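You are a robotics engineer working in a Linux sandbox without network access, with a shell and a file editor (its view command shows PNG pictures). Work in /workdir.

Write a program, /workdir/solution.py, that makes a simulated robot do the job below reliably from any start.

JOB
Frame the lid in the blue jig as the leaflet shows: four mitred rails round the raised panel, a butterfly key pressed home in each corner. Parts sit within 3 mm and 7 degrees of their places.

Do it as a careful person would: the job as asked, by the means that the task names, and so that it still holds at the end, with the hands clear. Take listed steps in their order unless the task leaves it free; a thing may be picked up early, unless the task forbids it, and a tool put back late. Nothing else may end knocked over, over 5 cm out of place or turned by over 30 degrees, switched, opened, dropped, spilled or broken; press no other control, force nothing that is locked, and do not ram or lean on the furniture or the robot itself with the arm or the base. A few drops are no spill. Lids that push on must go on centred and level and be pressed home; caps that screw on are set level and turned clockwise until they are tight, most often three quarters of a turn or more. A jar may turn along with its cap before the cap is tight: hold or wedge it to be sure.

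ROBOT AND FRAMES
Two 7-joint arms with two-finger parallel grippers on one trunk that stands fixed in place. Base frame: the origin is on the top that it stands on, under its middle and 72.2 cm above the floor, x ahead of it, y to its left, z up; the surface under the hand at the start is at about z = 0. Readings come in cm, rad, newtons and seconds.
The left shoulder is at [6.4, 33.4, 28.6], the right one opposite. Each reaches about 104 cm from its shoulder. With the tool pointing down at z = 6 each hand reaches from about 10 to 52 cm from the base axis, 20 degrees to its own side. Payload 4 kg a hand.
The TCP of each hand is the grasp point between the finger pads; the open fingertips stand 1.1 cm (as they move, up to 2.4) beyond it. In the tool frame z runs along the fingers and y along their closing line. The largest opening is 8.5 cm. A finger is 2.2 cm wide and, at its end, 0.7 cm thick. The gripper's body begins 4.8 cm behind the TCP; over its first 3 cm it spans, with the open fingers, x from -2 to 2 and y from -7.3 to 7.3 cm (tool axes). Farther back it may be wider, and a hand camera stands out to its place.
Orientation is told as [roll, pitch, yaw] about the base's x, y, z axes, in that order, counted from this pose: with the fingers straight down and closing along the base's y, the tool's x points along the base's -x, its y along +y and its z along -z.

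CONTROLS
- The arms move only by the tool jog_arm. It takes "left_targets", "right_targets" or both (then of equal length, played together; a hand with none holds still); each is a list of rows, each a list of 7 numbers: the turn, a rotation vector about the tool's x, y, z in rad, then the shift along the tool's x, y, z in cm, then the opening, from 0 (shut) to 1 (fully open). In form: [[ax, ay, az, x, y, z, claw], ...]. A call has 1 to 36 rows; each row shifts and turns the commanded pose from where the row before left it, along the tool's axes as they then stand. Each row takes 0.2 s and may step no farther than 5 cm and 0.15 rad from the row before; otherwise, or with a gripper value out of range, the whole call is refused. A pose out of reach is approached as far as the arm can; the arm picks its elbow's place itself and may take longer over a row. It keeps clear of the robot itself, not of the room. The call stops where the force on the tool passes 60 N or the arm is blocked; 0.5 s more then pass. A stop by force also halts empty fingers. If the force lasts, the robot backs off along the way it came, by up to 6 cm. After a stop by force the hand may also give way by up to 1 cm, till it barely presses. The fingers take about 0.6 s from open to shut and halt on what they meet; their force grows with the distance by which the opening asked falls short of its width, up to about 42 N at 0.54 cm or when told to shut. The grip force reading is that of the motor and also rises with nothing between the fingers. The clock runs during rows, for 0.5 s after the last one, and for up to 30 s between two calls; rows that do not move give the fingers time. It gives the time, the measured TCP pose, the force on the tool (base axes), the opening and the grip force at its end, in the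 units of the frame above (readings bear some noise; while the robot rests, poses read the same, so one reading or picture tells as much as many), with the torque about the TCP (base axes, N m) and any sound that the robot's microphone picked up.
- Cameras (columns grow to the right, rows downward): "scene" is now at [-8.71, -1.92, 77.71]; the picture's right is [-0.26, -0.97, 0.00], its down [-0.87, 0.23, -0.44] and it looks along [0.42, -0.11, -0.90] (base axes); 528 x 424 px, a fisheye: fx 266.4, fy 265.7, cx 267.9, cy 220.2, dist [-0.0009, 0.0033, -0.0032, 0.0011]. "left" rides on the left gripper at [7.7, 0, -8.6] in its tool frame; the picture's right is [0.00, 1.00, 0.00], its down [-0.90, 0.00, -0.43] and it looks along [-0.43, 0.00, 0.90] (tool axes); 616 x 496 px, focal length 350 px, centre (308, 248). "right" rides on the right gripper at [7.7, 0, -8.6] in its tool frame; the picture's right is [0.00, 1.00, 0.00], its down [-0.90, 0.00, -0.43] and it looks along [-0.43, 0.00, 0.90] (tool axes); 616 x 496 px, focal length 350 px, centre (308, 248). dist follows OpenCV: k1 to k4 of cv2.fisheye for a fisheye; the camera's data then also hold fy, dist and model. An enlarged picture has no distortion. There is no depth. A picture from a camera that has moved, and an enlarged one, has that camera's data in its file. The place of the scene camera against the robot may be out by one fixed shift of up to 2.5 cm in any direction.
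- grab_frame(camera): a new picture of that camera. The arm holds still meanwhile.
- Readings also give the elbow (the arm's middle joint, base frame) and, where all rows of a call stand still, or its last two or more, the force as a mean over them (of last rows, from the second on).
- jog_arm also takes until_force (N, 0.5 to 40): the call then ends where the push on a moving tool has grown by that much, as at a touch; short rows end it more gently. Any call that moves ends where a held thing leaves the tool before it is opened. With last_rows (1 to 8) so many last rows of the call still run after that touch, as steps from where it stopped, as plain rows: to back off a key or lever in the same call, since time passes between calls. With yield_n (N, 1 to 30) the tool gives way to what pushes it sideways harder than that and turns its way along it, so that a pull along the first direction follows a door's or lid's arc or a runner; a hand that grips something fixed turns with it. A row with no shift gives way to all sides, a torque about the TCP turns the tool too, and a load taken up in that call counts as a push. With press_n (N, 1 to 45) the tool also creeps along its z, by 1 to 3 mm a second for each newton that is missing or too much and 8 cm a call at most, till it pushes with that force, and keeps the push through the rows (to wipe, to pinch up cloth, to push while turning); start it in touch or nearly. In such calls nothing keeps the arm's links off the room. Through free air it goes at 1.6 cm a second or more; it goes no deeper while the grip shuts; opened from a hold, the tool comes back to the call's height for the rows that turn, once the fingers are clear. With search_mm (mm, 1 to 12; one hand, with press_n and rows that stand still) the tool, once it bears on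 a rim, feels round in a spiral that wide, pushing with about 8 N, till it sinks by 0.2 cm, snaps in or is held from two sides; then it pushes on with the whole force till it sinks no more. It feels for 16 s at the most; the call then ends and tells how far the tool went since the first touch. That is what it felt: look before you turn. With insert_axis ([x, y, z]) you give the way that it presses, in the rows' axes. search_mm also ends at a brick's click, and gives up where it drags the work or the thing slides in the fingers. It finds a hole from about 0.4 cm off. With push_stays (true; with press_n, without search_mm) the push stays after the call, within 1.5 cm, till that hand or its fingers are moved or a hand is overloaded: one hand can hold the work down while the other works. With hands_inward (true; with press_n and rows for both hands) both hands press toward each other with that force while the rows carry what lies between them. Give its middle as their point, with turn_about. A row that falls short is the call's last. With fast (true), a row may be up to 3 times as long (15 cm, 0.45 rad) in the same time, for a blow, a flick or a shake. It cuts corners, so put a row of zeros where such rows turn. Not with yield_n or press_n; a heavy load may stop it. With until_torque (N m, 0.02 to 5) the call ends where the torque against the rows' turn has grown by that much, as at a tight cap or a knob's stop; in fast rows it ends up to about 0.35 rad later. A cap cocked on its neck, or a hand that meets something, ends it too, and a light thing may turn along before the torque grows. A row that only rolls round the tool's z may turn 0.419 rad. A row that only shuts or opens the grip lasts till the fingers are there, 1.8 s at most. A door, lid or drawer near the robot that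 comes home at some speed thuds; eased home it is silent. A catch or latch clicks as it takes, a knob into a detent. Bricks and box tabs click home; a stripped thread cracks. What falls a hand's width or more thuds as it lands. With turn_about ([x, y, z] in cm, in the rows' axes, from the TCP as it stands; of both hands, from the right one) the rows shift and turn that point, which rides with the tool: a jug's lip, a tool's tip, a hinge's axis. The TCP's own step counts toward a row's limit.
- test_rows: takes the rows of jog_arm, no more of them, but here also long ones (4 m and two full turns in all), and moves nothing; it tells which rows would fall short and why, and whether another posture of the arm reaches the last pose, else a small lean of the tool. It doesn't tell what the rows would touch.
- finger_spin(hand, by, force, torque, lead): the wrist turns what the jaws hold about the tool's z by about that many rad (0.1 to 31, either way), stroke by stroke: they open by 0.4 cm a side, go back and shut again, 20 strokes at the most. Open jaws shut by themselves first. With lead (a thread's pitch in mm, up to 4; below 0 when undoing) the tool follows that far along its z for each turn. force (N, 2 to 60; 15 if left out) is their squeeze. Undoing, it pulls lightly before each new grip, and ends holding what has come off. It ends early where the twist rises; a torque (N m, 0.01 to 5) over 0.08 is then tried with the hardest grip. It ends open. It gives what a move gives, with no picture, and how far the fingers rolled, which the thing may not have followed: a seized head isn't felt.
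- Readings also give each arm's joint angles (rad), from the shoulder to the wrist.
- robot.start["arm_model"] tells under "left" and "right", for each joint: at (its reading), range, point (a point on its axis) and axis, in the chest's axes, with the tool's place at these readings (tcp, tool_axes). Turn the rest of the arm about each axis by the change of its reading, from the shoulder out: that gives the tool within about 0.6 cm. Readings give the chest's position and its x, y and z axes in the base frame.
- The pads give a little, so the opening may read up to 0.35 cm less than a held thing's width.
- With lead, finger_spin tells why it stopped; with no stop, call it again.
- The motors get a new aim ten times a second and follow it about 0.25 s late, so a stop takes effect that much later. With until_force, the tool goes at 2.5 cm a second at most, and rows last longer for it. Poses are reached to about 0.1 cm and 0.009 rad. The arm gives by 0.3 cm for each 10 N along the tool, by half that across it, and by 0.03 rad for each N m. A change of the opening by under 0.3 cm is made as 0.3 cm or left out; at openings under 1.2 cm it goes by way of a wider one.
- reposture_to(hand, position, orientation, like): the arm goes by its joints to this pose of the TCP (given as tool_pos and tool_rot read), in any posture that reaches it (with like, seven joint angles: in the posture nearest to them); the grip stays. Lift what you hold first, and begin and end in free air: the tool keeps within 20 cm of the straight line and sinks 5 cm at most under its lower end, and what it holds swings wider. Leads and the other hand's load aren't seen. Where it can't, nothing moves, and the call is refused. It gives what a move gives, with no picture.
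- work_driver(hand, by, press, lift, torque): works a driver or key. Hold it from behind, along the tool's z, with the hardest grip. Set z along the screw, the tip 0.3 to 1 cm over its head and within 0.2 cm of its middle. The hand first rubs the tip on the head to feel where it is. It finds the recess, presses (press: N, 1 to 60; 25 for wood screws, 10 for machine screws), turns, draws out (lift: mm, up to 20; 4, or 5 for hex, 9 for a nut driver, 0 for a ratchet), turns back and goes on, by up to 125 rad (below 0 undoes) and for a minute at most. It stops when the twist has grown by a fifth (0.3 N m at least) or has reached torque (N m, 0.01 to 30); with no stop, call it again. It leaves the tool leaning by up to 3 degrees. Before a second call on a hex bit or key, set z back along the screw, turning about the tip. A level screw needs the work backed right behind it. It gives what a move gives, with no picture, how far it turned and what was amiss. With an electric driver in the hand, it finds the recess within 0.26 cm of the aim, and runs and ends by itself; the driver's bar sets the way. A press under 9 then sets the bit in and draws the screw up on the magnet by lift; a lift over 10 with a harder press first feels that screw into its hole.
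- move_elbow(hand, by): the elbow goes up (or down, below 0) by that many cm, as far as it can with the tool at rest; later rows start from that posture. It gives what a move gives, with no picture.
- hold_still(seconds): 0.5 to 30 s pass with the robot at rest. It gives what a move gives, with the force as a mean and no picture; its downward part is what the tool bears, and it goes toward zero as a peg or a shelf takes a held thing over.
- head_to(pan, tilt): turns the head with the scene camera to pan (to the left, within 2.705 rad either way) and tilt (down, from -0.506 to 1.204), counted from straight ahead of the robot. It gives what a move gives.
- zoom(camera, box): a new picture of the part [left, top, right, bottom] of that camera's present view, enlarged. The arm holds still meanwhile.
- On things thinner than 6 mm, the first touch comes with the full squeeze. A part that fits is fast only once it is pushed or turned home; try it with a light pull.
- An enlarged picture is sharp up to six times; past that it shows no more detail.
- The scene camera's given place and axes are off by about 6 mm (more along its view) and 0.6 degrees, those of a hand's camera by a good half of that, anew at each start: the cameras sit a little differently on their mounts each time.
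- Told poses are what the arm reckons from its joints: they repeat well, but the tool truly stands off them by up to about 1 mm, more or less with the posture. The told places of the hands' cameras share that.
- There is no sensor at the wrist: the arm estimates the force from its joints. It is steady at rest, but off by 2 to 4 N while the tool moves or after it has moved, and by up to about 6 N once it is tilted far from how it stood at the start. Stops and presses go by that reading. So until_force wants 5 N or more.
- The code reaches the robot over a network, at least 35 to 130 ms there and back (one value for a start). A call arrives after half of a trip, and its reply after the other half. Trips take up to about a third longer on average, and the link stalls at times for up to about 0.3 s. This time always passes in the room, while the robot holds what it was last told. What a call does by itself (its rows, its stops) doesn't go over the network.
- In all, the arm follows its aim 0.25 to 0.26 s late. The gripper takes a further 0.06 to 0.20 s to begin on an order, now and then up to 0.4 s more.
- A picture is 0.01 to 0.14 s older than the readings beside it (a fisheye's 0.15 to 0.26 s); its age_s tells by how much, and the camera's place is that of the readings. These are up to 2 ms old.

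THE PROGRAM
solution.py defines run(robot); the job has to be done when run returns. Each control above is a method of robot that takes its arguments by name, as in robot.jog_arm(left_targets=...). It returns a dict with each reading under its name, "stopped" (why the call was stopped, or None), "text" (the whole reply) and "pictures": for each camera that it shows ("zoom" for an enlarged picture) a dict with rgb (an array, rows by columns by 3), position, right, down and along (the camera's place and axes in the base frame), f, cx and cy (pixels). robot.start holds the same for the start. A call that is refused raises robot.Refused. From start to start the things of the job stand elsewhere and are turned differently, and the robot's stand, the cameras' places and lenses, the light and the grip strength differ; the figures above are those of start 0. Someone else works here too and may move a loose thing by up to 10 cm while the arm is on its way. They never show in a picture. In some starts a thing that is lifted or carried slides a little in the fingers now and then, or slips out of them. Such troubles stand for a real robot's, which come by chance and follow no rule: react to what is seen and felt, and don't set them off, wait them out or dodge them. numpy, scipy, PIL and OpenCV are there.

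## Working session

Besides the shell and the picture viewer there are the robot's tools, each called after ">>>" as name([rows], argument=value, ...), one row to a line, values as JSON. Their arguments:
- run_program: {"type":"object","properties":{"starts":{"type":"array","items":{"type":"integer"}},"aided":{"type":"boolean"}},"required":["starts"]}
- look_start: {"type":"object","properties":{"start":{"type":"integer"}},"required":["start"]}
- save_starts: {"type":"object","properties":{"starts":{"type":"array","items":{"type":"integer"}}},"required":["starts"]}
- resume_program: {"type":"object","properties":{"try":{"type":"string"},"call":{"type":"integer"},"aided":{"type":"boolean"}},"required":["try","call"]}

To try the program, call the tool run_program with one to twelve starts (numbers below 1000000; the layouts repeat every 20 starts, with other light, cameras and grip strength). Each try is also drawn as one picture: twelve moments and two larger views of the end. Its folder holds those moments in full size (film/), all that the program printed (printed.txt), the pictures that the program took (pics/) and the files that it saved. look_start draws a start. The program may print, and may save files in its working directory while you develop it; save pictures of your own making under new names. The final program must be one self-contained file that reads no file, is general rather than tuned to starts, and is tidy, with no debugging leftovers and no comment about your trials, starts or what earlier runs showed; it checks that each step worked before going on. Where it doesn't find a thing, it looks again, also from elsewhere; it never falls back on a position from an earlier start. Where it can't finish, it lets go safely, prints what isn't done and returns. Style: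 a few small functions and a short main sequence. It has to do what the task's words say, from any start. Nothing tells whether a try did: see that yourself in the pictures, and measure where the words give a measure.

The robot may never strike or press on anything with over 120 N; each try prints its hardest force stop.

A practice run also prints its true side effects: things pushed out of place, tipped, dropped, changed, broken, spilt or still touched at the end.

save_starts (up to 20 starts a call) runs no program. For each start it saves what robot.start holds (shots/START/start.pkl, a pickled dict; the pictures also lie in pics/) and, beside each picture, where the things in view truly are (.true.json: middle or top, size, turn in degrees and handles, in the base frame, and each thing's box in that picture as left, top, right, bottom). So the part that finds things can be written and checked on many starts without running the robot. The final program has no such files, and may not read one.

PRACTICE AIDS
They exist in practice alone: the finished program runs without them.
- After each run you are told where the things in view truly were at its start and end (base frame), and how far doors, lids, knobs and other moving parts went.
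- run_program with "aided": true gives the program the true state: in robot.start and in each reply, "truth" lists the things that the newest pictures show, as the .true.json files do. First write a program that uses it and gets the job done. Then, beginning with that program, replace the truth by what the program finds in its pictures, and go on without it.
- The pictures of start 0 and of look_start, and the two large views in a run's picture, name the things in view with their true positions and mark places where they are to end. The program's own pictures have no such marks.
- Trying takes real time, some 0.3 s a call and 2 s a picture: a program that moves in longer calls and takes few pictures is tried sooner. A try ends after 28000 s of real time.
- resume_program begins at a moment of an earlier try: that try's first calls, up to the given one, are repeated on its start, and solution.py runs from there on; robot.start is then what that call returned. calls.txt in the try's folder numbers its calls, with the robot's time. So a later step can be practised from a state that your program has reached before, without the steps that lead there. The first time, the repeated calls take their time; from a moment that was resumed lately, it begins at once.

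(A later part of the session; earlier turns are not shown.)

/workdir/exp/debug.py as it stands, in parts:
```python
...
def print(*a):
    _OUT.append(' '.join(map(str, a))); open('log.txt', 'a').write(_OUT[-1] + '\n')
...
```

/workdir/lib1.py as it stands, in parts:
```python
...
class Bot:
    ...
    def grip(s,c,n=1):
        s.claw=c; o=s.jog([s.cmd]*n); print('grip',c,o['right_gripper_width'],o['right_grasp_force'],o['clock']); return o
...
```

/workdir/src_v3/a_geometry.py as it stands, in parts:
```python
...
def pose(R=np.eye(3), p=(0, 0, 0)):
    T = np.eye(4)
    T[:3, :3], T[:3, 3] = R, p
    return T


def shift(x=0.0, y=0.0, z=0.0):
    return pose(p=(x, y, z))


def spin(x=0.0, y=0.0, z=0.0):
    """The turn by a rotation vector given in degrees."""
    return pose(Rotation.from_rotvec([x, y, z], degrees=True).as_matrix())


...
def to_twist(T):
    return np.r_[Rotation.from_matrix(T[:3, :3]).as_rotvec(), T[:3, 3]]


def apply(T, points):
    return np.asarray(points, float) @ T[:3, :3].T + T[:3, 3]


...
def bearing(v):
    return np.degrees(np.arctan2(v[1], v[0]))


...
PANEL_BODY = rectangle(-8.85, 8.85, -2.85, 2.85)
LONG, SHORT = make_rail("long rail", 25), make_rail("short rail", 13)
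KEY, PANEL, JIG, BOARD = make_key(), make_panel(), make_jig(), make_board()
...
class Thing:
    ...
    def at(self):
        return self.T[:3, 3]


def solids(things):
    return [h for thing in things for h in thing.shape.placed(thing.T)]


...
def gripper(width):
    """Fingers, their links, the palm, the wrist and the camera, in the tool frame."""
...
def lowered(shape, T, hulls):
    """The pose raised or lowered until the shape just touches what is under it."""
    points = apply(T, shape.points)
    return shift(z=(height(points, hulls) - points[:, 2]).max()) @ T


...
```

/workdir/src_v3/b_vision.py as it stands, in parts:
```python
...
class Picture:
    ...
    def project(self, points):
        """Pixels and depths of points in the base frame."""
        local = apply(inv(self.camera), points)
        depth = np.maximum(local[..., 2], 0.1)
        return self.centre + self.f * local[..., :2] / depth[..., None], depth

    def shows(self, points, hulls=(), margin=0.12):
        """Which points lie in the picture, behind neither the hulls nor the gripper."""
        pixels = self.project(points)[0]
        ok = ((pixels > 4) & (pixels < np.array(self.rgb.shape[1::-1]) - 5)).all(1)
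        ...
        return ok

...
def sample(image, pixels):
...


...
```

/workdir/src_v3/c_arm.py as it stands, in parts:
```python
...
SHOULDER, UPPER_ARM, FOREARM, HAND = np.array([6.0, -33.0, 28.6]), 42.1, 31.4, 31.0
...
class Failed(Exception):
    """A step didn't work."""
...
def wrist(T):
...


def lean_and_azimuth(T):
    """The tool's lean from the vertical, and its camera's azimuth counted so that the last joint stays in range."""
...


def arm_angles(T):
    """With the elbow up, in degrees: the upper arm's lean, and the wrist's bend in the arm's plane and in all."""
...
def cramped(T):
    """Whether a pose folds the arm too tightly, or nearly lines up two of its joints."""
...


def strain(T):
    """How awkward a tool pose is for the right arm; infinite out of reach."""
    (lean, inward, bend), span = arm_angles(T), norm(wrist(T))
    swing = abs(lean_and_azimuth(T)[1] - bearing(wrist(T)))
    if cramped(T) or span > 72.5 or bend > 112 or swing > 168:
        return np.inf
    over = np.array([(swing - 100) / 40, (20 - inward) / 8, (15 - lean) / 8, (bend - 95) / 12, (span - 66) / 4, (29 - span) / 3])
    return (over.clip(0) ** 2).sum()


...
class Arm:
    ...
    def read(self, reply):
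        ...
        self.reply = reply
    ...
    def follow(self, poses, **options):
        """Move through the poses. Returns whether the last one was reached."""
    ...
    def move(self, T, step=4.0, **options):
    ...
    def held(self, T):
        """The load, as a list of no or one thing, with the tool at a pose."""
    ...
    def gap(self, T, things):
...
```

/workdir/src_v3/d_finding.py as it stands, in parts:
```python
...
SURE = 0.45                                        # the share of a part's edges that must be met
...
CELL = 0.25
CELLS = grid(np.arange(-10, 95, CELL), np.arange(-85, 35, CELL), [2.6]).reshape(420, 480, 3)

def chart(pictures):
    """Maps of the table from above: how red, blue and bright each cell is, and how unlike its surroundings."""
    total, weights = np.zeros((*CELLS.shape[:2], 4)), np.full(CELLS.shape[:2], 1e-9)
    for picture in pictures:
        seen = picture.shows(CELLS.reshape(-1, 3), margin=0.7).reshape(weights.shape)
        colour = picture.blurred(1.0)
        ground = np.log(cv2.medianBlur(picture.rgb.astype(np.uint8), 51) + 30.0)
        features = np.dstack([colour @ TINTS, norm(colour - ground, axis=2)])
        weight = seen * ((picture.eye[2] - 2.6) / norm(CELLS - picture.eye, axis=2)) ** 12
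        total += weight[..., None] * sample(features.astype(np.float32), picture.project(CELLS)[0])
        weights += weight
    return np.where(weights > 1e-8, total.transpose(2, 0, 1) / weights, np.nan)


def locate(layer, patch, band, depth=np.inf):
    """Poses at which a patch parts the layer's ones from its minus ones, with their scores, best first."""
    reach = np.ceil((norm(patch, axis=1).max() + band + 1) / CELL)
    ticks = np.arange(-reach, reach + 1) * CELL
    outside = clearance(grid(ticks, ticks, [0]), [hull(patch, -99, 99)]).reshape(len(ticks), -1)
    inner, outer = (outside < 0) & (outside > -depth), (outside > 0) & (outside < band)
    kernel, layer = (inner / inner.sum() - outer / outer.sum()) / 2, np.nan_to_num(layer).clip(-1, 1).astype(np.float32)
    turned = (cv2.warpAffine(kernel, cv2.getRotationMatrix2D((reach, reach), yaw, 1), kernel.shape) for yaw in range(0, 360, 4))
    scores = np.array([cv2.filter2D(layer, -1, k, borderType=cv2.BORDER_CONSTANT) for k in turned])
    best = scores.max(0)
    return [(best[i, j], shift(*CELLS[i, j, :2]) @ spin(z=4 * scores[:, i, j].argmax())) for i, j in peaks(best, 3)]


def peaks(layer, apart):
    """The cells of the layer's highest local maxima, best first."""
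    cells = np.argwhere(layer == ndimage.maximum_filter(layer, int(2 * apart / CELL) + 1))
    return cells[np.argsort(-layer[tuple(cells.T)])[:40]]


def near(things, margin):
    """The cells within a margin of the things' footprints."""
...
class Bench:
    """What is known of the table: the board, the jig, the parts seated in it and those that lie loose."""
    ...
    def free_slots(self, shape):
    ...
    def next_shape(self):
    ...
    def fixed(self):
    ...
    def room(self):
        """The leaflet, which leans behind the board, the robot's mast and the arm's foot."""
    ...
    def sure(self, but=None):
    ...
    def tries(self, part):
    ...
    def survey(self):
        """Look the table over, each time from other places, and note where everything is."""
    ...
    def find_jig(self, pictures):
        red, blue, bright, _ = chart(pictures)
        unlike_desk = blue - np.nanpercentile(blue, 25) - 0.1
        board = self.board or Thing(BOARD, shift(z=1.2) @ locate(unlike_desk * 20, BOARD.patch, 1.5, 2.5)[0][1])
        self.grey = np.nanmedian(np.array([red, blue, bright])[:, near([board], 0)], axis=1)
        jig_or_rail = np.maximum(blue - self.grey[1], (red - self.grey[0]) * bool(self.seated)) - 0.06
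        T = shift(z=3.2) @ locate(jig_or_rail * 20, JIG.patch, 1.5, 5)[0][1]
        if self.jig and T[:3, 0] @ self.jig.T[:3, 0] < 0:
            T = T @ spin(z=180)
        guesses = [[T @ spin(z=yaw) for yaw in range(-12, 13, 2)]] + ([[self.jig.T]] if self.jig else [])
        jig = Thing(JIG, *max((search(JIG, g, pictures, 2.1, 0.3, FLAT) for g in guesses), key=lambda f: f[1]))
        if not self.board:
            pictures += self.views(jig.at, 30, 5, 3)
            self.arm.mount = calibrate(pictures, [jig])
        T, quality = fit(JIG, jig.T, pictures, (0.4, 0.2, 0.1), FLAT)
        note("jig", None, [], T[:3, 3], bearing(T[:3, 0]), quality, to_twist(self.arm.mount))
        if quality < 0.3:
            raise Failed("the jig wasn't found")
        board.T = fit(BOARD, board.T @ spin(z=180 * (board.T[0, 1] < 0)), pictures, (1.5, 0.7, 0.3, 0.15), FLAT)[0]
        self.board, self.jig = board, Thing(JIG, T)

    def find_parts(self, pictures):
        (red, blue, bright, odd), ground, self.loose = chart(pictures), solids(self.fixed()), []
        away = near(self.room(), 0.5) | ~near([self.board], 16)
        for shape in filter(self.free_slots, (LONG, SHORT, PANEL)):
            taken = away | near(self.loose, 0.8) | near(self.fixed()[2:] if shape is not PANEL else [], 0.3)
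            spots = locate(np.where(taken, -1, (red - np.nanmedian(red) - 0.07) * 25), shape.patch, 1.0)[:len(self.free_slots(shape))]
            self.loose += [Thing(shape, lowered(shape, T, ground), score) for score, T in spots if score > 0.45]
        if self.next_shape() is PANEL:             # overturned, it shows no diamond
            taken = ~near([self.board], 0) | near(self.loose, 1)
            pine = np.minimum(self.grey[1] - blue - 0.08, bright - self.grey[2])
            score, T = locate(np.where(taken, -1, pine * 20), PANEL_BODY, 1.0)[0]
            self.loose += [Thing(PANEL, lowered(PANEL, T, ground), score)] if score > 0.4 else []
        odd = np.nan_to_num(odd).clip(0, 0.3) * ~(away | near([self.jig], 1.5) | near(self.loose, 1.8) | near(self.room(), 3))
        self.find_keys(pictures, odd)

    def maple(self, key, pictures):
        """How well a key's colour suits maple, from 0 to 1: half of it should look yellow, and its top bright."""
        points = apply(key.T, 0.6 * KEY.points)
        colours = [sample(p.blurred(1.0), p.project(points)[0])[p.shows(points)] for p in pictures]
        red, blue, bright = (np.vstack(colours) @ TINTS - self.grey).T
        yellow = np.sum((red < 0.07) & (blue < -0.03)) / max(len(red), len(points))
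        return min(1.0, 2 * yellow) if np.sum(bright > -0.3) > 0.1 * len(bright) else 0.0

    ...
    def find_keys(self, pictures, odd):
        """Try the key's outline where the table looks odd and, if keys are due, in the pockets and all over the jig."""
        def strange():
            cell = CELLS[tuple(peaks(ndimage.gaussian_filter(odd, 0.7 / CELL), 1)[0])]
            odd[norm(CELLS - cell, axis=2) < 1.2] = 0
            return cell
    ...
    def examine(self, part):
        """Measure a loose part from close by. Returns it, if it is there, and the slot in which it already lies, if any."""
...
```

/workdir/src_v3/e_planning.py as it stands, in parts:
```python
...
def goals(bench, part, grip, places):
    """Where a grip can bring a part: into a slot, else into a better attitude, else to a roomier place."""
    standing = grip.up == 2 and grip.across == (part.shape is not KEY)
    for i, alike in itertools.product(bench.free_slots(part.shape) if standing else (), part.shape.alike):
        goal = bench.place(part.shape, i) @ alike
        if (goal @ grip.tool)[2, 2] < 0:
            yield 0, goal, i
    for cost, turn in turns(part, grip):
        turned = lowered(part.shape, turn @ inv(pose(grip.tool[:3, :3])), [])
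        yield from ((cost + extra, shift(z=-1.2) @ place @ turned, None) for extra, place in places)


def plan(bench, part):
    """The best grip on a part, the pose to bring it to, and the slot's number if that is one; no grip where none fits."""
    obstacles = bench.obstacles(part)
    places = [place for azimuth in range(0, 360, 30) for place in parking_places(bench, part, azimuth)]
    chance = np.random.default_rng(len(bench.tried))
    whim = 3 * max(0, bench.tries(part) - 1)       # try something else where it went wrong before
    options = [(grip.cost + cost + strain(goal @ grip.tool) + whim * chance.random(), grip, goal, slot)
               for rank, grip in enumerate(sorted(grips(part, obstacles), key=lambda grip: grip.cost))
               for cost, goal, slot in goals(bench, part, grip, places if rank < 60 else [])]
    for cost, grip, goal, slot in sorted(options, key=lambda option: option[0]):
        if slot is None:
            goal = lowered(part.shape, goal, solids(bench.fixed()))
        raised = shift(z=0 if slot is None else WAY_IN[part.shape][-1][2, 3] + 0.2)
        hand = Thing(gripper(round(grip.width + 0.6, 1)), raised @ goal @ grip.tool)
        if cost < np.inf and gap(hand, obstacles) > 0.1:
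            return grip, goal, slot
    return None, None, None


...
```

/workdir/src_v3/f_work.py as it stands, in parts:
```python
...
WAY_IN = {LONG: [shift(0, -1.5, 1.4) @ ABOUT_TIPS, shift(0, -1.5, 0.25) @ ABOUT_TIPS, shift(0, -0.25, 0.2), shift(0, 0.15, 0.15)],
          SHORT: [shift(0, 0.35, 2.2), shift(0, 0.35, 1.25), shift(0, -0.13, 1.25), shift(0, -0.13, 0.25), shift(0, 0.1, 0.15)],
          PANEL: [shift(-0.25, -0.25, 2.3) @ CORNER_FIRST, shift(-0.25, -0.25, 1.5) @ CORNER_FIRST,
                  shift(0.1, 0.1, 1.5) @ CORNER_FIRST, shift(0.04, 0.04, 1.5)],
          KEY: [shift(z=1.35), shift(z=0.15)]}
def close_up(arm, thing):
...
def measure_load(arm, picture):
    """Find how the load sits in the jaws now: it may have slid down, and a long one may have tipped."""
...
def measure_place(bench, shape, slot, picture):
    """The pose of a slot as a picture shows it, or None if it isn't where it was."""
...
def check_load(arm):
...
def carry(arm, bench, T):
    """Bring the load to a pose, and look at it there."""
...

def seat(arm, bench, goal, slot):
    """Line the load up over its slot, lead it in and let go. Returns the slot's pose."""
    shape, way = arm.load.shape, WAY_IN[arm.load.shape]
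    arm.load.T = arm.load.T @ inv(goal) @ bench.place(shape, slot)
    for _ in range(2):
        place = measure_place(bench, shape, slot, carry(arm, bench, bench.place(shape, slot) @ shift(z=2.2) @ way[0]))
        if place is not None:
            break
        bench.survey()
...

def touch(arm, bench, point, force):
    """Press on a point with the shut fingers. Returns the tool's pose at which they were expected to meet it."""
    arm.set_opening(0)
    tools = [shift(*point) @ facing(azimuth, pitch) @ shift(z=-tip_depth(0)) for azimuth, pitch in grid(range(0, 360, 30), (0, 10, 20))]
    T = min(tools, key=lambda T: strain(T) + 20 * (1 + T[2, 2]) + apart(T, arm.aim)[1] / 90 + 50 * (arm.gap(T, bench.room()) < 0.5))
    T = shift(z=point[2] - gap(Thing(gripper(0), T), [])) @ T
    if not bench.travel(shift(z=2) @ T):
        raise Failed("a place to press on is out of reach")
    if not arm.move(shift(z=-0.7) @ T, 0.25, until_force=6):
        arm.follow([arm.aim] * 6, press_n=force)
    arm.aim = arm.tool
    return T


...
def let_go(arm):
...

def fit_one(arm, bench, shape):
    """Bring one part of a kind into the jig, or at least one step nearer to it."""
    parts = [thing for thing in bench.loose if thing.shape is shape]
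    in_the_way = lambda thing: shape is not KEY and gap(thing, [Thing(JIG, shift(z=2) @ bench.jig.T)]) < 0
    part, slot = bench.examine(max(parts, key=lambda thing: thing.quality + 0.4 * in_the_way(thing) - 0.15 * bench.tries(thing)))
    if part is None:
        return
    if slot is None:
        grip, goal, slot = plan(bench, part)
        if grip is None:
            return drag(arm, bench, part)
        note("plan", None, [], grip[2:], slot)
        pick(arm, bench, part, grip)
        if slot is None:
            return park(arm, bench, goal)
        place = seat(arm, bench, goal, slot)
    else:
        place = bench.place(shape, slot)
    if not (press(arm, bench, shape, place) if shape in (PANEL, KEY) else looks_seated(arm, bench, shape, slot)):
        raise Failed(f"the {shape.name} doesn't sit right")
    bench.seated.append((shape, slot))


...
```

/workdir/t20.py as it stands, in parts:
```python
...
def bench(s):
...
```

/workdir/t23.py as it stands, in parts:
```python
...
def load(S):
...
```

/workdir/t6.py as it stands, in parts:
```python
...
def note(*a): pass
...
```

View /workdir/view/a.png

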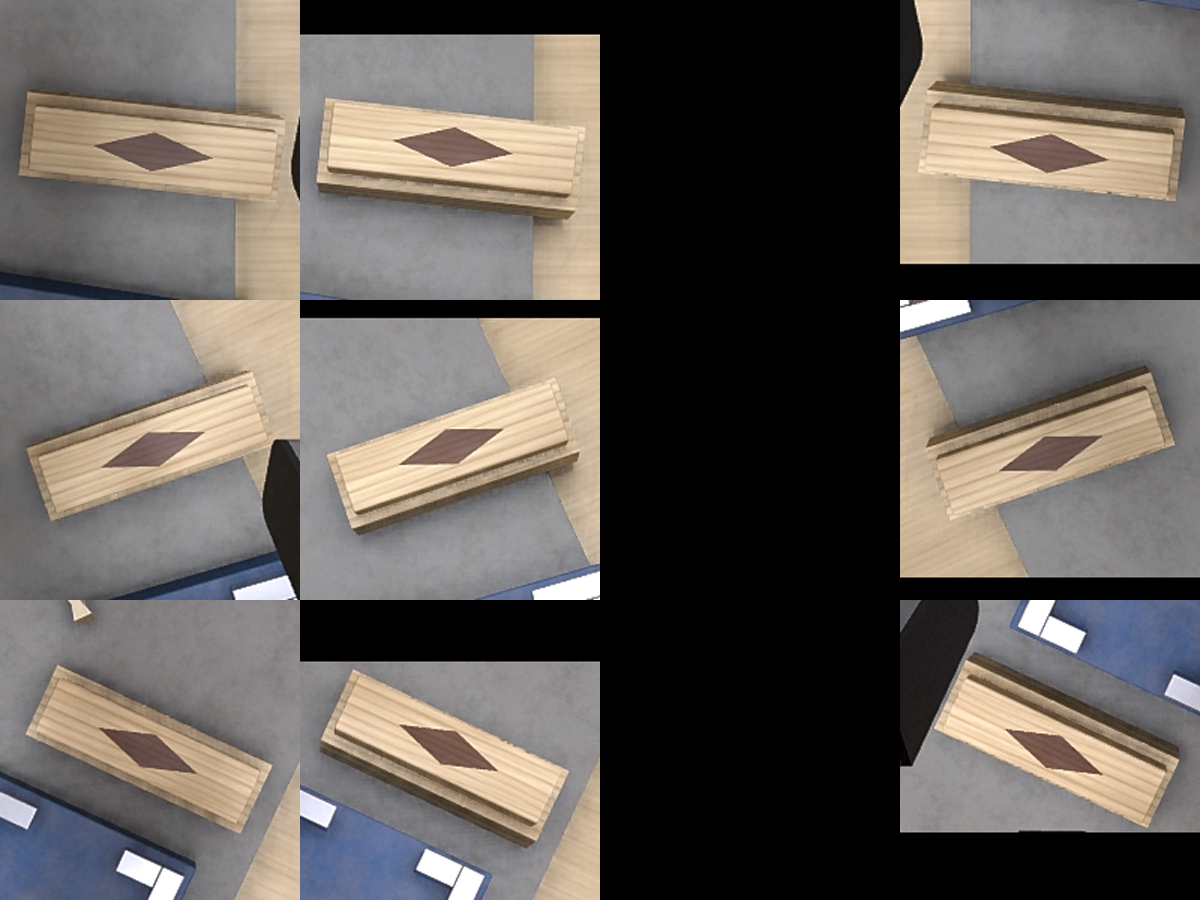

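```bash
cd /workdir; cat > ed.py <<'E'
def sub(f,a,b):
    f='/workdir/src/'+f; s=open(f).read(); assert s.count(a)==1,(f,a,s.count(a)); open(f,'w').write(s.replace(a,b))
E
python - <<'E'
from ed import sub
sub('d_finding.py','''def chart(pictures):
    """Maps of the table from above: how red, blue and bright each cell is, and how unlike its surroundings."""
    total, weights = np.zeros((*CELLS.shape[:2], 4)), np.full(CELLS.shape[:2], 1e-9)
    for picture in pictures:
        seen = picture.shows(CELLS.reshape(-1, 3), margin=0.7).reshape(weights.shape)
''','''def chart(pictures, rise=0.0):
    """Maps of the table from above: how red, blue and bright each cell is, and how unlike its surroundings."""
    total, weights, cells = np.zeros((*CELLS.shape[:2], 4)), np.full(CELLS.shape[:2], 1e-9), CELLS + (0, 0, rise)
    for picture in pictures:
        seen = picture.shows(cells.reshape(-1, 3), margin=0.7).reshape(weights.shape)
''')
sub('d_finding.py','''norm(CELLS - picture.eye, axis=2)) ** 12
        total += weight[..., None] * sample(features.astype(np.float32), picture.project(CELLS)[0])''','''norm(CELLS - picture.eye, axis=2)) ** 12
        total += weight[..., None] * sample(features.astype(np.float32), picture.project(cells)[0])''')
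sub('d_finding.py','''    """Poses at which a patch parts the layer's ones from its minus ones, with their scores, best first."""''','''    """The pose at which a patch best parts the layer's ones from its minus ones, and how well it does."""''')
sub('d_finding.py','''    best = scores.max(0)
    return [(best[i, j], shift(*CELLS[i, j, :2]) @ spin(z=4 * scores[:, i, j].argmax())) for i, j in peaks(best, 3)]


def peaks(layer, apart):
    """The cells of the layer's highest local maxima, best first."""
    cells = np.argwhere(layer == ndimage.maximum_filter(layer, int(2 * apart / CELL) + 1))
    return cells[np.argsort(-layer[tuple(cells.T)])[:40]]
''','''    turn, i, j = np.unravel_index(scores.argmax(), scores.shape)
    return shift(*CELLS[i, j, :2]) @ spin(z=4 * turn), scores.max()
''')
sub('d_finding.py','''BOARD.patch, 1.5, 2.5)[0][1])''','''BOARD.patch, 1.5, 2.5)[0])''')
sub('d_finding.py','''JIG.patch, 1.5, 5)[0][1]''','''JIG.patch, 1.5, 5)[0]''')
sub('d_finding.py','''cell = CELLS[tuple(peaks(ndimage.gaussian_filter(odd, 0.7 / CELL), 1)[0])]''','''cell = CELLS.reshape(-1, 3)[ndimage.gaussian_filter(odd, 0.7 / CELL).argmax()]''')
s=open('src/d_finding.py').read()
a=s.index('    def find_parts(self'); b=s.index('    def maple(self')
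s=s[:a]+'''    def spot(self, shape, layer, patch):
        """Note a part as loose if a layer shows its patch."""
        T, score = locate(layer, patch, 1.0)
        if score > SURE:
            self.loose.append(Thing(shape, lowered(shape, T, solids(self.fixed())), score))

    def find_parts(self, pictures):
        (red, _, _, odd), self.loose = chart(pictures), []
        away = near(self.room(), 0.5) | ~near([self.board], 16)
        for shape in [shape for shape in (LONG, SHORT) for _ in self.free_slots(shape)]:
            taken = away | near(self.loose, 0.8) | near(self.fixed()[2:], 0.3)
            self.spot(shape, np.where(taken, -1, (red - np.nanmedian(red) - 0.07) * 25), shape.patch)
        if self.free_slots(PANEL):
            self.find_panel(pictures, away | near(self.loose, 0.8))
        odd = np.nan_to_num(odd).clip(0, 0.3) * ~(away | near([self.jig], 1.5) | near(self.loose, 1.8) | near(self.room(), 3))
        self.find_keys(pictures, odd)

    def find_panel(self, pictures, taken):
        """Look for a red diamond on pine and, as the panel may be overturned, for pine on the board."""
        red, blue, bright, _ = chart(pictures, 1.1)
        red, pine = (red - np.nanmedian(red) - 0.06) * 25, np.minimum(self.grey[1] - blue - 0.08, bright - self.grey[2]) * 20
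        self.spot(PANEL, np.where(taken | (np.maximum(red, pine) < 0), 0, red), PANEL.patch)
        if self.next_shape() is PANEL:
            self.spot(PANEL, np.where(near(self.loose, 1) | ~near([self.board], 0), -1, pine), PANEL_BODY)

'''+s[b:]
open('src/d_finding.py','w').write(s)
sub('c_arm.py','''    if cramped(T) or span > 72.5 or bend > 112 or swing > 168:
        return np.inf
    over = np.array([(swing - 100) / 40, (20 - inward) / 8, (15 - lean) / 8, (bend - 95) / 12, (span - 66) / 4, (29 - span) / 3])
    return (over.clip(0) ** 2).sum()
''','''    elbow = norm(SHOULDER[:2] + UPPER_ARM * np.sin(np.radians(lean)) * w[:2] / norm(w[:2]))     # from the mast
    if cramped(T) or span > 72.5 or bend > 112 or swing > 168 or elbow < 10:
        return np.inf
    over = [(swing - 100) / 40, (20 - inward) / 8, (15 - lean) / 8, (bend - 95) / 12, (span - 66) / 4, (29 - span) / 3, (17 - elbow) / 2]
    return (np.maximum(over, 0) ** 2).sum()
''')
sub('c_arm.py','''    (lean, inward, bend), span = arm_angles(T), norm(wrist(T))
    swing = abs(lean_and_azimuth(T)[1] - bearing(wrist(T)))
''','''    (lean, inward, bend), w = arm_angles(T), wrist(T)
    span, swing = norm(w), abs(lean_and_azimuth(T)[1] - bearing(w))
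''')
sub('e_planning.py','''    standing = grip.up == 2 and grip.across == (part.shape is not KEY)
    for i, alike in itertools.product(bench.free_slots(part.shape) if standing else (), part.shape.alike):''','''    ready = part.shape is bench.next_shape() and grip.up == 2 and grip.across == (part.shape is not KEY)
    for i, alike in itertools.product(bench.free_slots(part.shape) if ready else (), part.shape.alike):''')
s=open('src/f_work.py').read()
a=s.index('def seat(arm'); b=s.index('def touch(arm')
s=s[:a]+'''def line_up(arm, bench, slot):
    """Bring the load over its slot. Returns the slot's pose as it is seen from there."""
    shape = arm.load.shape
    for _ in range(2):
        picture = carry(arm, bench, bench.place(shape, slot) @ shift(z=2.2) @ WAY_IN[shape][0])
        place = measure_place(bench, shape, slot, picture)
        if place is not None:
            return place
        bench.survey()
    raise Failed(f"the place of the {shape.name} wasn't seen")


def lead_in(arm, bench, place):
    """Lead the load into its place and down by feel. Returns whether it went in."""
    shape = arm.load.shape
    tool = lambda step: place @ step @ inv(arm.load.T)
    above = lambda: apply(arm.tool, arm.load.at)[2] - place[2, 3]
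    arm.move(tool(WAY_IN[shape][0]), 0.5, until_force=10)
    check_load(arm)
    measure_load(arm, close_up(arm, arm.held(arm.tool)[0]))
    for step in WAY_IN[shape]:
        done = arm.move(tool(step), 0.25, until_force=8)
        note("step", None, [], done, to_twist(inv(place) @ arm.tool @ arm.load.T), arm.force)
        check_load(arm)
    if not done and shape in (PANEL, KEY):
        arm.follow([arm.aim] * 3, press_n=12, search_mm=3)
        note("search", None, [], to_twist(inv(place) @ arm.tool @ arm.load.T), arm.force)
    arm.move(shift(z=-0.45 - above()) @ arm.aim, 0.15, until_force=6)
    fingers = gap(Thing(gripper(round(arm.width, 1)), arm.tool), bench.fixed())
    note("floor", None, [], to_twist(inv(place) @ arm.tool @ arm.load.T), arm.force, fingers)
    return above() < 0.55 or (shape is PANEL and fingers < 0.2)


def seat(arm, bench, goal, slot):
    """Put the load into its slot and let go. Returns the slot's pose."""
    arm.load.T = arm.load.T @ inv(goal) @ bench.place(arm.load.shape, slot)
    for _ in range(2):
        place = line_up(arm, bench, slot)
        if lead_in(arm, bench, place):
            let_go(arm)
            return place
        note("TROUBLE not in", None, [], arm.load.shape.name)
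    raise Failed(f"the {arm.load.shape.name} didn't go in")


'''+s[b:]
a=s.index('def fit_one(arm'); b=s.index('    if slot is None:\n        grip, goal')
s=s[:a]+'''def fit_one(arm, bench):
    """Bring one of the parts that are due into the jig or a step nearer to it, or take off what lies in their way."""
    in_the_way = lambda thing: thing.shape is not KEY and gap(thing, [Thing(JIG, shift(z=2) @ bench.jig.T)]) < 0
    wanted = lambda thing: thing.shape is bench.next_shape() or in_the_way(thing)
    urgency = lambda thing: thing.quality + 0.4 * in_the_way(thing) - 0.15 * bench.tries(thing)
    part, slot = bench.examine(max(filter(wanted, bench.loose), key=urgency))
    if part is None or not wanted(part):
        return
    shape = part.shape
'''+s[b:]
s=s.replace("        fit_one(arm, bench, shape)\n","        fit_one(arm, bench)\n")
open('src/f_work.py','w').write(s)
E
cat > t29.py <<'E'
from t23 import *
Bench.find_keys=lambda *a:None
for f in sorted(glob.glob('data/surv/*.pkl'))[int(sys.argv[1])::2]:
    b,P=load(pickle.load(open(f,'rb')))
    if not b.free_slots(PANEL) : continue
    b.find_parts(P); need=sum(len(b.free_slots(s)) for s in (LONG,SHORT,PANEL))
    print(f[10:-4],need-len(b.loose),*[f'{t.shape.name[0]}{t.quality:.2f}@{t.at[0]:.0f},{t.at[1]:.0f}' for t in b.loose],flush=True)
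E
(OMP_NUM_THREADS=1 timeout 570 python t29.py 0 > view/p0.txt & OMP_NUM_THREADS=1 timeout 570 python t29.py 1 > view/p1.txt; wait); sort view/p0.txt view/p1.txt > view/p.txt; wc -l view/p.txt; awk '$2!=0 || /p0\.[4-6]/' view/p.txt | awk '{k=substr($1,1,11); c[k]++; if(c[k]<=3) print}'
```

```text
232 view/p.txt
026_start11_146 1 s0.86@23,8 p0.84@58,-44
026_start11_171 1 s0.87@24,10 p0.85@58,-44
026_start11_258 1 p0.71@48,-33
026_start14_280 1 p0.85@43,-27
026_start5_071 2 l0.59@46,-26 l0.53@16,0 p0.82@49,-46
026_start5_352 1 s0.67@51,-19 s0.65@36,-36 p0.83@46,-32
026_start9_071 1 l0.56@35,-21 s0.88@17,9 s0.86@25,-30 p0.83@50,-44
026_start9_404 1 l0.59@40,-31 s0.65@33,-16 p0.83@42,-26
```

```bash
cd /workdir; python - <<'E'
from ed import sub
sub('d_finding.py','''        """Note a part as loose if a layer shows its patch."""
        T, score = locate(layer, patch, 1.0)
        if score > SURE:''','''        """Note a part as loose if a layer shows its patch; for one that is due, a hint is worth a closer look."""
        T, score = locate(layer, patch, 1.0)
        if score > (0.33 if shape is self.next_shape() else SURE):''')
sub('d_finding.py','''taken = away | near(self.loose, 0.8) | near(self.fixed()[2:], 0.3)''','''taken = away | near(self.sure(), 0.8) | near(self.fixed()[2:], 0.3)''')
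sub('d_finding.py','''self.find_panel(pictures, away | near(self.loose, 0.8))''','''self.find_panel(pictures, away | near(self.sure(), 0.8))''')
sub('d_finding.py','''np.where(near(self.loose, 1) | ~near''','''np.where(near(self.sure(), 1) | ~near''')
sub('d_finding.py','''near([self.jig], 1.5) | near(self.loose, 1.8) |''','''near([self.jig], 1.5) | near(self.sure(), 1.8) |''')
sub('f_work.py','''thing.shape is bench.next_shape() or in_the_way(thing)''','''thing.shape is bench.next_shape() or (bench.free_slots(thing.shape) and in_the_way(thing))''')
sub('f_work.py','''thing.quality + 0.4 * in_the_way''','''thing.quality + 0.6 * in_the_way''')
E
sed -i 's/need-len(b.loose)/need-len(b.sure())/; s/::2\]:/::4]:/' t29.py
(OMP_NUM_THREADS=1 timeout 570 python t29.py 0 > view/p0.txt & OMP_NUM_THREADS=1 timeout 570 python t10.py > view/p1.txt; wait); grep -E "[lsp]0\.[34]" view/p0.txt | head -20; cut -c1-90 view/p1.txt; ./build.sh exp/debug.py
```

```text
026_start11_207 0 s0.45@42,-27 p0.86@58,-44
026_start14_187 0 s0.67@48,-32 s0.47@34,-19 p0.85@54,-41
0 l(0,4,0) l(0,4,1) s(-45,2,None) p(0,1.5,0) k(0,0.0,2) k(0,0.0,3) k(0,0.0,0) 6
1 l(-10,4,0) l(-10,4,None) s(-10,1,0) s(0,0,1) p(0,1.5,0) k(0,0.0,0) k(0,0.0,1) k(0,0.0,2)
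2 l(0,4,0) l(0,4,1) s(-10,1,0) s(0,0,1) p(0,1.5,0) k(0,0.0,0) k(0,0.0,1) k(0,0.0,2) k(0,0.
3 l(0,4,0) l(0,4,1) s(0,1,1) p(0,1.5,0) k(0,0.0,0) k(0,0.0,1) k(0,0.0,3) k(-10,0.0,2) 8
4 l(0,4,0) l(0,4,1) s(-10,1,0) s(0,0,1) p(0,1.5,0) k(0,0.0,0) k(0,0.0,1) k(0,0.0,2) k(0,0.
5 l(0,4,0) l(0,4,1) s(-10,1,1) s(0,0,0) p(0,1.5,0) k(0,0.0,0) k(0,0.0,1) k(0,0.0,3) k(0,0.
6 l(0,4,0) l(0,4,1) s(-10,1,1) s(0,1,0) k(0,0.0,0) k(0,0.0,1) k(0,0.0,3) 6
7 l(0,4,0) l(0,4,1) s(-10,1,0) p(0,1.5,0) k(0,0.0,0) k(0,0.0,1) 5
8 l(0,4,1) l(0,4,0) s(-45,2,None) p(0,1.5,0) k(0,0.0,0) k(0,0.0,1) k(0,0.0,2) k(-10,0.0,3)
9 l(0,4,0) l(0,4,1) s(0,-1,1) p(0,1.5,0) k(0,0.0,0) k(0,0.0,1) k(0,0.0,2) 6
10 l(0,4,0) l(0,4,1) s(-10,1,1) s(0,0,0) p(0,1.5,0) k(0,0.0,0) k(0,0.0,1) k(0,0.0,3) k(0,0
11 l(0,4,0) l(0,4,1) s(0,1,0) p(0,1.5,0) k(0,-0.4,0) k(0,0.0,1) k(10,0.0,2) k(0,0.0,3) 8
12 l(0,4,0) l(0,4,1) s(-45,2,None) s(0,-1,1) p(0,1.5,0) k(0,0.0,0) k(0,0.0,1) k(0,0.0,2) k
13 l(0,4,1) l(0,4,0) s(-45,2,None) p(0,1.5,0) k(0,0.0,1) k(0,0.0,2) k(0,0.0,3) k(0,0.0,0) 
14 l(0,4,0) l(0,4,1) s(-10,1,0) s(0,0,1) p(0,1.5,0) k(0,0.0,0) k(0,0.0,1) k(0,0.0,2) 7
15 l(0,4,0) l(0,4,1) s(-10,1,0) s(0,0,1) p(0,1.5,0) k(0,0.0,0) k(0,0.0,1) k(0,0.0,2) k(0,0
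16 l(0,4,0) l(0,4,1) s(-10,1,0) p(0,1.5,0) k(0,0.0,0) k(0,0.0,1) k(0,0.0,2) 6
17 l(0,4,0) l(0,4,1) s(-10,0,0) k(0,0.0,0) k(0,0.0,1) k(0,0.0,2) 5
18 l(0,4,0) l(0,4,1) s(0,1,0) s(0,0,1) p(0,1.5,0) k(0,0.0,0) k(0,0.0,1) k(0,0.0,2) 7
19 l(0,6,0) l(0,4,1) s(-45,2,None) k(0,0.0,0) k(0,0.0,1) k(0,0.0,2) 4
```

>>> run_program(starts=[40,23,26,47,29,31,32,37])

```text
start 40: the program ran to its end; ended at 651 s after 326 calls; force stops 0; side effects: none; picture: runs/032_start40/film.png
truly, at the start (base frame, cm): blue framing jig middle [37.4, -26.5, 2.7], turned -148.0 degrees; long mitred rail middle [27.2, -12.5, 2.1], turned -131.0 degrees; short mitred rail middle [8.3, -7.4, 2.1], turned 45.0 degrees; long mitred rail middle [17.7, -8.2, 2.1], turned 45.0 degrees; short mitred rail middle [27.2, 10.3, 1.8], turned -26.0 degrees; raised pine panel middle [50.9, -44.6, 2.6], turned 45.0 degrees; maple butterfly key middle [54.2, -49.0, 2.4], turned -2.0 degrees; maple butterfly key middle [44.4, -55.9, 1.2], turned -117.0 degrees; maple butterfly key middle [65.5, -58.5, 0.7], turned 11.0 degrees; maple butterfly key middle [69.0, -52.5, 2.4], turned 177.0 degrees; framed lid leaflet middle [58.7, -6.4, 13.3], turned -45.0 degrees; lid parts board middle [39.2, -25.8, 0.6], turned -45.0 degrees
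truly, at the end (base frame, cm): blue framing jig middle [37.4, -26.5, 2.7], turned -148.0 degrees; long mitred rail middle [34.9, -22.6, 4.1], turned -148.0 degrees; short mitred rail middle [46.5, -20.8, 4.1], turned 122.0 degrees; long mitred rail middle [39.9, -30.5, 4.1], turned 32.0 degrees; short mitred rail middle [28.4, -32.3, 4.1], turned -58.0 degrees; raised pine panel middle [37.4, -26.6, 4.6], turned 32.0 degrees; maple butterfly key middle [25.8, -28.3, 5.2], turned 78.0 degrees; maple butterfly key middle [49.0, -24.8, 5.2], turned -103.0 degrees; maple butterfly key middle [30.9, -36.2, 5.2], turned -13.0 degrees; maple butterfly key middle [43.9, -16.8, 5.2], turned -13.0 degrees; lid parts board middle [39.2, -25.8, 0.6], turned -45.0 degrees; framed lid leaflet middle [58.7, -6.4, 13.3], turned -45.0 degrees
Trying again: the panel is out of reach
The lid is framed.
calls 326 pics 78 real s 1110 cpu 86 {'reposture_to': 57, 'jog_arm': 798, 'grab_frame': 77, 'move_elbow': 11,  reach: 0 surveys: 2

start 23: the program ran to its end; ended at 650 s after 344 calls; force stops 0; side effects: none; picture: runs/032_start23/film.png
truly, at the start (base frame, cm): blue framing jig middle [39.1, -24.8, 2.6], turned 44.0 degrees; long mitred rail middle [29.8, -13.3, 2.1], turned 45.0 degrees; short mitred rail middle [15.4, -7.4, 2.1], turned 45.0 degrees; long mitred rail middle [24.7, -8.2, 2.1], turned 45.0 degrees; short mitred rail middle [23.0, 9.3, 1.8], turned 9.0 degrees; raised pine panel middle [58.0, -44.6, 2.6], turned 45.0 degrees; maple butterfly key middle [61.9, -63.7, 2.4], turned 176.0 degrees; maple butterfly key middle [67.2, -55.9, 2.4], turned -90.0 degrees; maple butterfly key middle [71.8, -45.1, 2.4], turned -112.0 degrees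; maple butterfly key middle [64.3, -46.1, 2.4], turned 77.0 degrees; framed lid leaflet middle [65.7, -6.4, 13.3], turned -45.0 degrees; lid parts board middle [46.3, -25.8, 0.6], turned -45.0 degrees
truly, at the end (base frame, cm): blue framing jig middle [39.6, -25.4, 2.6], turned 41.0 degrees; long mitred rail middle [36.5, -21.9, 4.0], turned -139.0 degrees; short mitred rail middle [47.7, -18.4, 4.1], turned 131.0 degrees; long mitred rail middle [42.7, -29.0, 4.0], turned 41.0 degrees; short mitred rail middle [31.5, -32.5, 3.9], turned -49.0 degrees; raised pine panel middle [39.6, -25.5, 4.5], turned 41.0 degrees; maple butterfly key middle [50.8, -21.9, 5.2], turned -94.0 degrees; maple butterfly key middle [44.6, -14.9, 5.2], turned -4.0 degrees; maple butterfly key middle [28.4, -29.0, 5.0], turned -93.0 degrees; maple butterfly key middle [34.6, -36.0, 5.0], turned 176.0 degrees; lid parts board middle [46.3, -25.8, 0.6], turned -45.0 degrees; framed lid leaflet middle [65.7, -6.4, 13.3], turned -45.0 degrees
Trying again: the long rail doesn't sit right
Trying again: the long rail doesn't sit right
The lid is framed.
calls 344 pics 83 real s 1150 cpu 85 {'reposture_to': 79, 'jog_arm': 825, 'grab_frame': 86, 'move_elbow': 2, ' reach: 0 surveys: 3

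start 26: the program ran to its end; ended at 528 s after 287 calls; force stops 0; side effects: none; picture: runs/032_start26/film.png
truly, at the start (base frame, cm): blue framing jig middle [39.1, -22.8, 2.7], turned 46.0 degrees; long mitred rail middle [26.3, -9.8, 2.1], turned 45.0 degrees; short mitred rail middle [11.9, -3.8, 2.1], turned 45.0 degrees; long mitred rail middle [21.2, -4.7, 2.1], turned 45.0 degrees; short mitred rail middle [21.4, 11.9, 2.1], turned -154.0 degrees; raised pine panel middle [45.3, -51.0, 2.2], turned 146.0 degrees; maple butterfly key middle [60.0, -53.5, 2.4], turned 73.0 degrees; maple butterfly key middle [61.1, -57.9, 2.4], turned 62.0 degrees; maple butterfly key middle [65.1, -41.4, 2.4], turned -128.0 degrees; maple butterfly key middle [76.5, -48.7, 0.7], turned -143.0 degrees; framed lid leaflet middle [62.2, -2.9, 13.3], turned -45.0 degrees; lid parts board middle [42.8, -22.3, 0.6], turned -45.0 degrees
truly, at the end (base frame, cm): blue framing jig middle [39.1, -22.8, 2.7], turned 46.0 degrees; long mitred rail middle [35.8, -19.5, 4.1], turned -134.0 degrees; short mitred rail middle [31.6, -30.5, 4.1], turned -44.0 degrees; long mitred rail middle [42.5, -26.1, 4.1], turned 46.0 degrees; short mitred rail middle [46.6, -15.2, 4.1], turned 136.0 degrees; raised pine panel middle [39.2, -22.8, 4.6], turned -134.0 degrees; maple butterfly key middle [28.3, -27.2, 5.2], turned 90.0 degrees; maple butterfly key middle [50.0, -18.4, 5.2], turned 91.0 degrees; maple butterfly key middle [43.3, -11.9, 5.2], turned -1.0 degrees; maple butterfly key middle [35.0, -33.8, 5.2], turned -179.0 degrees; lid parts board middle [42.8, -22.3, 0.6], turned -45.0 degrees; framed lid leaflet middle [62.2, -2.9, 13.3], turned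 -45.0 degrees
The lid is framed.
calls 287 pics 68 real s 902 cpu 62 {'reposture_to': 33, 'jog_arm': 698, 'grab_frame': 53, 'zoom': 35} reach: 0 surveys: 1

start 47: the program ran to its end; ended at 606 s after 318 calls; force stops 0; side effects: none; picture: runs/032_start47/film.png
truly, at the start (base frame, cm): blue framing jig middle [40.7, -24.4, 2.7], turned -45.0 degrees; long mitred rail middle [26.3, -9.8, 2.1], turned 45.0 degrees; short mitred rail middle [11.9, -3.8, 2.1], turned 45.0 degrees; long mitred rail middle [23.1, -1.6, 2.1], turned 50.0 degrees; short mitred rail middle [17.1, 9.6, 2.0], turned 102.0 degrees; raised pine panel middle [51.3, -42.7, 2.6], turned -144.0 degrees; maple butterfly key middle [68.4, -57.9, 1.2], turned 81.0 degrees; maple butterfly key middle [65.0, -59.5, 1.2], turned -98.0 degrees; maple butterfly key middle [72.9, -46.5, 2.4], turned 149.0 degrees; maple butterfly key middle [72.5, -54.3, 0.7], turned 35.0 degrees; framed lid leaflet middle [62.2, -2.9, 13.3], turned -45.0 degrees; lid parts board middle [42.8, -22.3, 0.6], turned -45.0 degrees
truly, at the end (base frame, cm): blue framing jig middle [40.7, -24.4, 2.7], turned -45.0 degrees; long mitred rail middle [37.3, -27.7, 4.1], turned -45.0 degrees; short mitred rail middle [48.3, -31.9, 4.1], turned 45.0 degrees; long mitred rail middle [44.0, -21.0, 4.1], turned 135.0 degrees; short mitred rail middle [33.1, -16.8, 4.1], turned -135.0 degrees; raised pine panel middle [40.7, -24.4, 4.6], turned 135.0 degrees; maple butterfly key middle [29.8, -20.1, 5.2], turned 90.0 degrees; maple butterfly key middle [44.9, -35.3, 5.2], turned 180.0 degrees; maple butterfly key middle [51.6, -28.6, 5.2], turned -90.0 degrees; lid parts board middle [42.8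, -22.3, 0.6], turned -45.0 degrees; framed lid leaflet middle [62.2, -2.9, 13.3], turned -45.0 degrees
194 TROUBLE not in key
The lid is framed.
calls 318 pics 75 real s 1046 cpu 67 {'reposture_to': 34, 'jog_arm': 803, 'grab_frame': 49, 'move_elbow': 8, ' reach: 0 surveys: 1

start 29: the program ran to its end; ended at 689 s after 359 calls; force stops 0; side effects: none; picture: runs/032_start29/film.png
truly, at the start (base frame, cm): blue framing jig middle [40.7, -24.4, 2.7], turned -45.0 degrees; long mitred rail middle [26.3, -9.8, 2.1], turned 45.0 degrees; short mitred rail middle [24.7, -29.9, 1.5], turned 145.0 degrees; long mitred rail middle [21.2, -4.7, 2.1], turned 45.0 degrees; short mitred rail middle [17.3, 8.7, 2.1], turned -21.0 degrees; raised pine panel middle [50.5, -44.3, 2.6], turned -128.0 degrees; maple butterfly key middle [63.4, -63.0, 0.7], turned -125.0 degrees; maple butterfly key middle [57.0, -57.1, 2.4], turned 24.0 degrees; maple butterfly key middle [71.5, -42.4, 2.4], turned -131.0 degrees; maple butterfly key middle [68.3, -49.5, 2.4], turned -44.0 degrees; framed lid leaflet middle [62.2, -2.9, 13.3], turned -45.0 degrees; lid parts board middle [42.8, -22.3, 0.6], turned -45.0 degrees
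truly, at the end (base frame, cm): blue framing jig middle [40.7, -24.4, 2.7], turned -45.0 degrees; long mitred rail middle [44.0, -21.0, 4.1], turned 135.0 degrees; short mitred rail middle [33.1, -16.8, 4.1], turned -135.0 degrees; long mitred rail middle [37.4, -27.7, 4.1], turned -45.0 degrees; short mitred rail middle [48.3, -31.9, 4.1], turned 45.0 degrees; raised pine panel middle [40.7, -24.4, 4.6], turned 135.0 degrees; maple butterfly key middle [36.4, -13.5, 5.2], turned 0.0 degrees; maple butterfly key middle [51.6, -28.6, 5.2], turned 90.0 degrees; maple butterfly key middle [29.8, -20.2, 5.2], turned -90.0 degrees; maple butterfly key middle [44.9, -35.3, 5.2], turned 180.0 degrees; lid parts board middle [42.8, -22.3, 0.6], turned -45.0 degrees; framed lid leaflet middle [62.2, -2.9, 13.3], turned -45.0 degrees
Trying again: the long rail has moved
Trying again: the fingers met something beside the long rail
163 TROUBLE not in short rail
The lid is framed.
calls 359 pics 89 real s 1201 cpu 92 {'reposture_to': 72, 'jog_arm': 876, 'grab_frame': 74, 'move_elbow': 3, ' reach: 0 surveys: 3

start 31: the program ran to its end; ended at 491 s after 270 calls; force stops 0; side effects: none; picture: runs/032_start31/film.png
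truly, at the start (base frame, cm): blue framing jig middle [44.2, -27.9, 2.7], turned -45.0 degrees; long mitred rail middle [29.8, -13.3, 2.1], turned 45.0 degrees; short mitred rail middle [15.4, -7.4, 2.1], turned 45.0 degrees; long mitred rail middle [24.7, -8.2, 2.1], turned 45.0 degrees; short mitred rail middle [23.4, 8.2, 2.1], turned -35.0 degrees; raised pine panel middle [58.0, -44.6, 2.6], turned 45.0 degrees; maple butterfly key middle [57.2, -62.7, 1.2], turned -124.0 degrees; maple butterfly key middle [61.6, -60.4, 2.4], turned 45.0 degrees; maple butterfly key middle [74.4, -50.5, 2.4], turned -147.0 degrees; maple butterfly key middle [65.0, -50.3, 2.4], turned -175.0 degrees; framed lid leaflet middle [65.7, -6.4, 13.3], turned -45.0 degrees; lid parts board middle [46.3, -25.8, 0.6], turned -45.0 degrees
truly, at the end (base frame, cm): blue framing jig middle [44.2, -27.9, 2.7], turned -45.0 degrees; long mitred rail middle [47.6, -24.6, 4.1], turned 135.0 degrees; short mitred rail middle [51.8, -35.5, 4.1], turned 45.0 degrees; long mitred rail middle [40.9, -31.3, 4.1], turned -45.0 degrees; short mitred rail middle [36.7, -20.4, 4.1], turned -135.0 degrees; raised pine panel middle [44.2, -28.0, 4.6], turned -45.0 degrees; maple butterfly key middle [48.5, -38.9, 5.2], turned 0.0 degrees; maple butterfly key middle [33.4, -23.7, 5.2], turned 90.0 degrees; maple butterfly key middle [40.0, -17.1, 5.2], turned 0.0 degrees; maple butterfly key middle [55.1, -32.2, 5.2], turned -90.0 degrees; lid parts board middle [46.3, -25.8, 0.6], turned -45.0 degrees; framed lid leaflet middle [65.7, -6.4, 13.3], turned -45.0 degrees
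The lid is framed.
calls 270 pics 63 real s 842 cpu 58 {'reposture_to': 34, 'jog_arm': 625, 'grab_frame': 55, 'move_elbow': 3, 'z reach: 0 surveys: 1

start 32: the program ran to its end; ended at 510 s after 283 calls; force stops 0; side effects: none; picture: runs/032_start32/film.png
truly, at the start (base frame, cm): blue framing jig middle [42.8, -31.3, 2.7], turned -7.0 degrees; long mitred rail middle [22.8, -13.3, 2.1], turned 45.0 degrees; short mitred rail middle [8.3, -7.4, 2.1], turned 45.0 degrees; long mitred rail middle [20.2, -7.3, 2.1], turned -133.0 degrees; short mitred rail middle [16.6, 7.3, 2.1], turned -86.0 degrees; raised pine panel middle [52.6, -57.4, 2.6], turned -139.0 degrees; maple butterfly key middle [63.0, -56.8, 2.4], turned 109.0 degrees; maple butterfly key middle [40.9, -55.8, 1.2], turned -61.0 degrees; maple butterfly key middle [62.6, -41.4, 2.4], turned -179.0 degrees; maple butterfly key middle [60.7, -47.3, 2.4], turned 105.0 degrees; framed lid leaflet middle [58.7, -6.4, 13.3], turned -45.0 degrees; lid parts board middle [39.2, -25.8, 0.6], turned -45.0 degrees
truly, at the end (base frame, cm): blue framing jig middle [42.9, -31.3, 2.7], turned -7.0 degrees; long mitred rail middle [42.3, -36.0, 4.1], turned -7.0 degrees; short mitred rail middle [53.5, -32.7, 4.1], turned 83.0 degrees; long mitred rail middle [43.5, -26.6, 4.1], turned 173.0 degrees; short mitred rail middle [32.2, -29.9, 4.1], turned -97.0 degrees; raised pine panel middle [42.8, -31.3, 4.6], turned 173.0 degrees; maple butterfly key middle [54.1, -28.0, 5.2], turned 128.0 degrees; maple butterfly key middle [31.6, -34.6, 5.2], turned -53.0 degrees; maple butterfly key middle [32.8, -25.3, 5.2], turned -142.0 degrees; maple butterfly key middle [52.9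, -37.3, 5.2], turned 37.0 degrees; lid parts board middle [39.2, -25.8, 0.6], turned -45.0 degrees; framed lid leaflet middle [58.7, -6.4, 13.3], turned -45.0 degrees
The lid is framed.
calls 283 pics 67 real s 849 cpu 63 {'reposture_to': 30, 'jog_arm': 656, 'grab_frame': 57, 'move_elbow': 3, 'z reach: 0 surveys: 1

start 37: the program ran to its end; ended at 581 s after 303 calls; force stops 0; side effects: none; picture: runs/032_start37/film.png
truly, at the start (base frame, cm): blue framing jig middle [40.7, -24.4, 2.7], turned -45.0 degrees; long mitred rail middle [26.3, -9.8, 2.1], turned 45.0 degrees; short mitred rail middle [27.4, -35.1, 0.9], turned -12.0 degrees; long mitred rail middle [21.2, -4.7, 2.1], turned 45.0 degrees; short mitred rail middle [27.7, 16.2, 2.0], turned -133.0 degrees; raised pine panel middle [60.8, -62.3, 2.4], turned -109.0 degrees; maple butterfly key middle [46.4, -54.6, 1.2], turned -148.0 degrees; maple butterfly key middle [49.6, -54.0, 0.7], turned -61.0 degrees; maple butterfly key middle [65.8, -44.6, 2.4], turned 145.0 degrees; maple butterfly key middle [72.8, -44.4, 2.4], turned -118.0 degrees; framed lid leaflet middle [62.2, -2.9, 13.3], turned -45.0 degrees; lid parts board middle [42.8, -22.3, 0.6], turned -45.0 degrees
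truly, at the end (base frame, cm): blue framing jig middle [40.7, -24.4, 2.7], turned -45.0 degrees; long mitred rail middle [44.0, -21.1, 4.1], turned 135.0 degrees; short mitred rail middle [48.3, -32.0, 4.1], turned 45.0 degrees; long mitred rail middle [37.4, -27.8, 4.1], turned -45.0 degrees; short mitred rail middle [33.2, -16.8, 4.1], turned -135.0 degrees; raised pine panel middle [40.7, -24.4, 4.6], turned 135.0 degrees; maple butterfly key middle [36.5, -13.6, 5.2], turned 0.0 degrees; maple butterfly key middle [29.8, -20.2, 5.2], turned 90.0 degrees; maple butterfly key middle [45.0, -35.3, 5.2], turned -180.0 degrees; maple butterfly key middle [51.6, -28.6, 5.2], turned -90.0 degrees; lid parts board middle [42.8, -22.3, 0.6], turned -45.0 degrees; framed lid leaflet middle [62.2, -2.9, 13.3], turned -45.0 degrees
Trying again: the key has moved
The lid is framed.
calls 303 pics 75 real s 1011 cpu 96 {'reposture_to': 58, 'jog_arm': 723, 'grab_frame': 59, 'move_elbow': 3, ' reach: 0 surveys: 2
```

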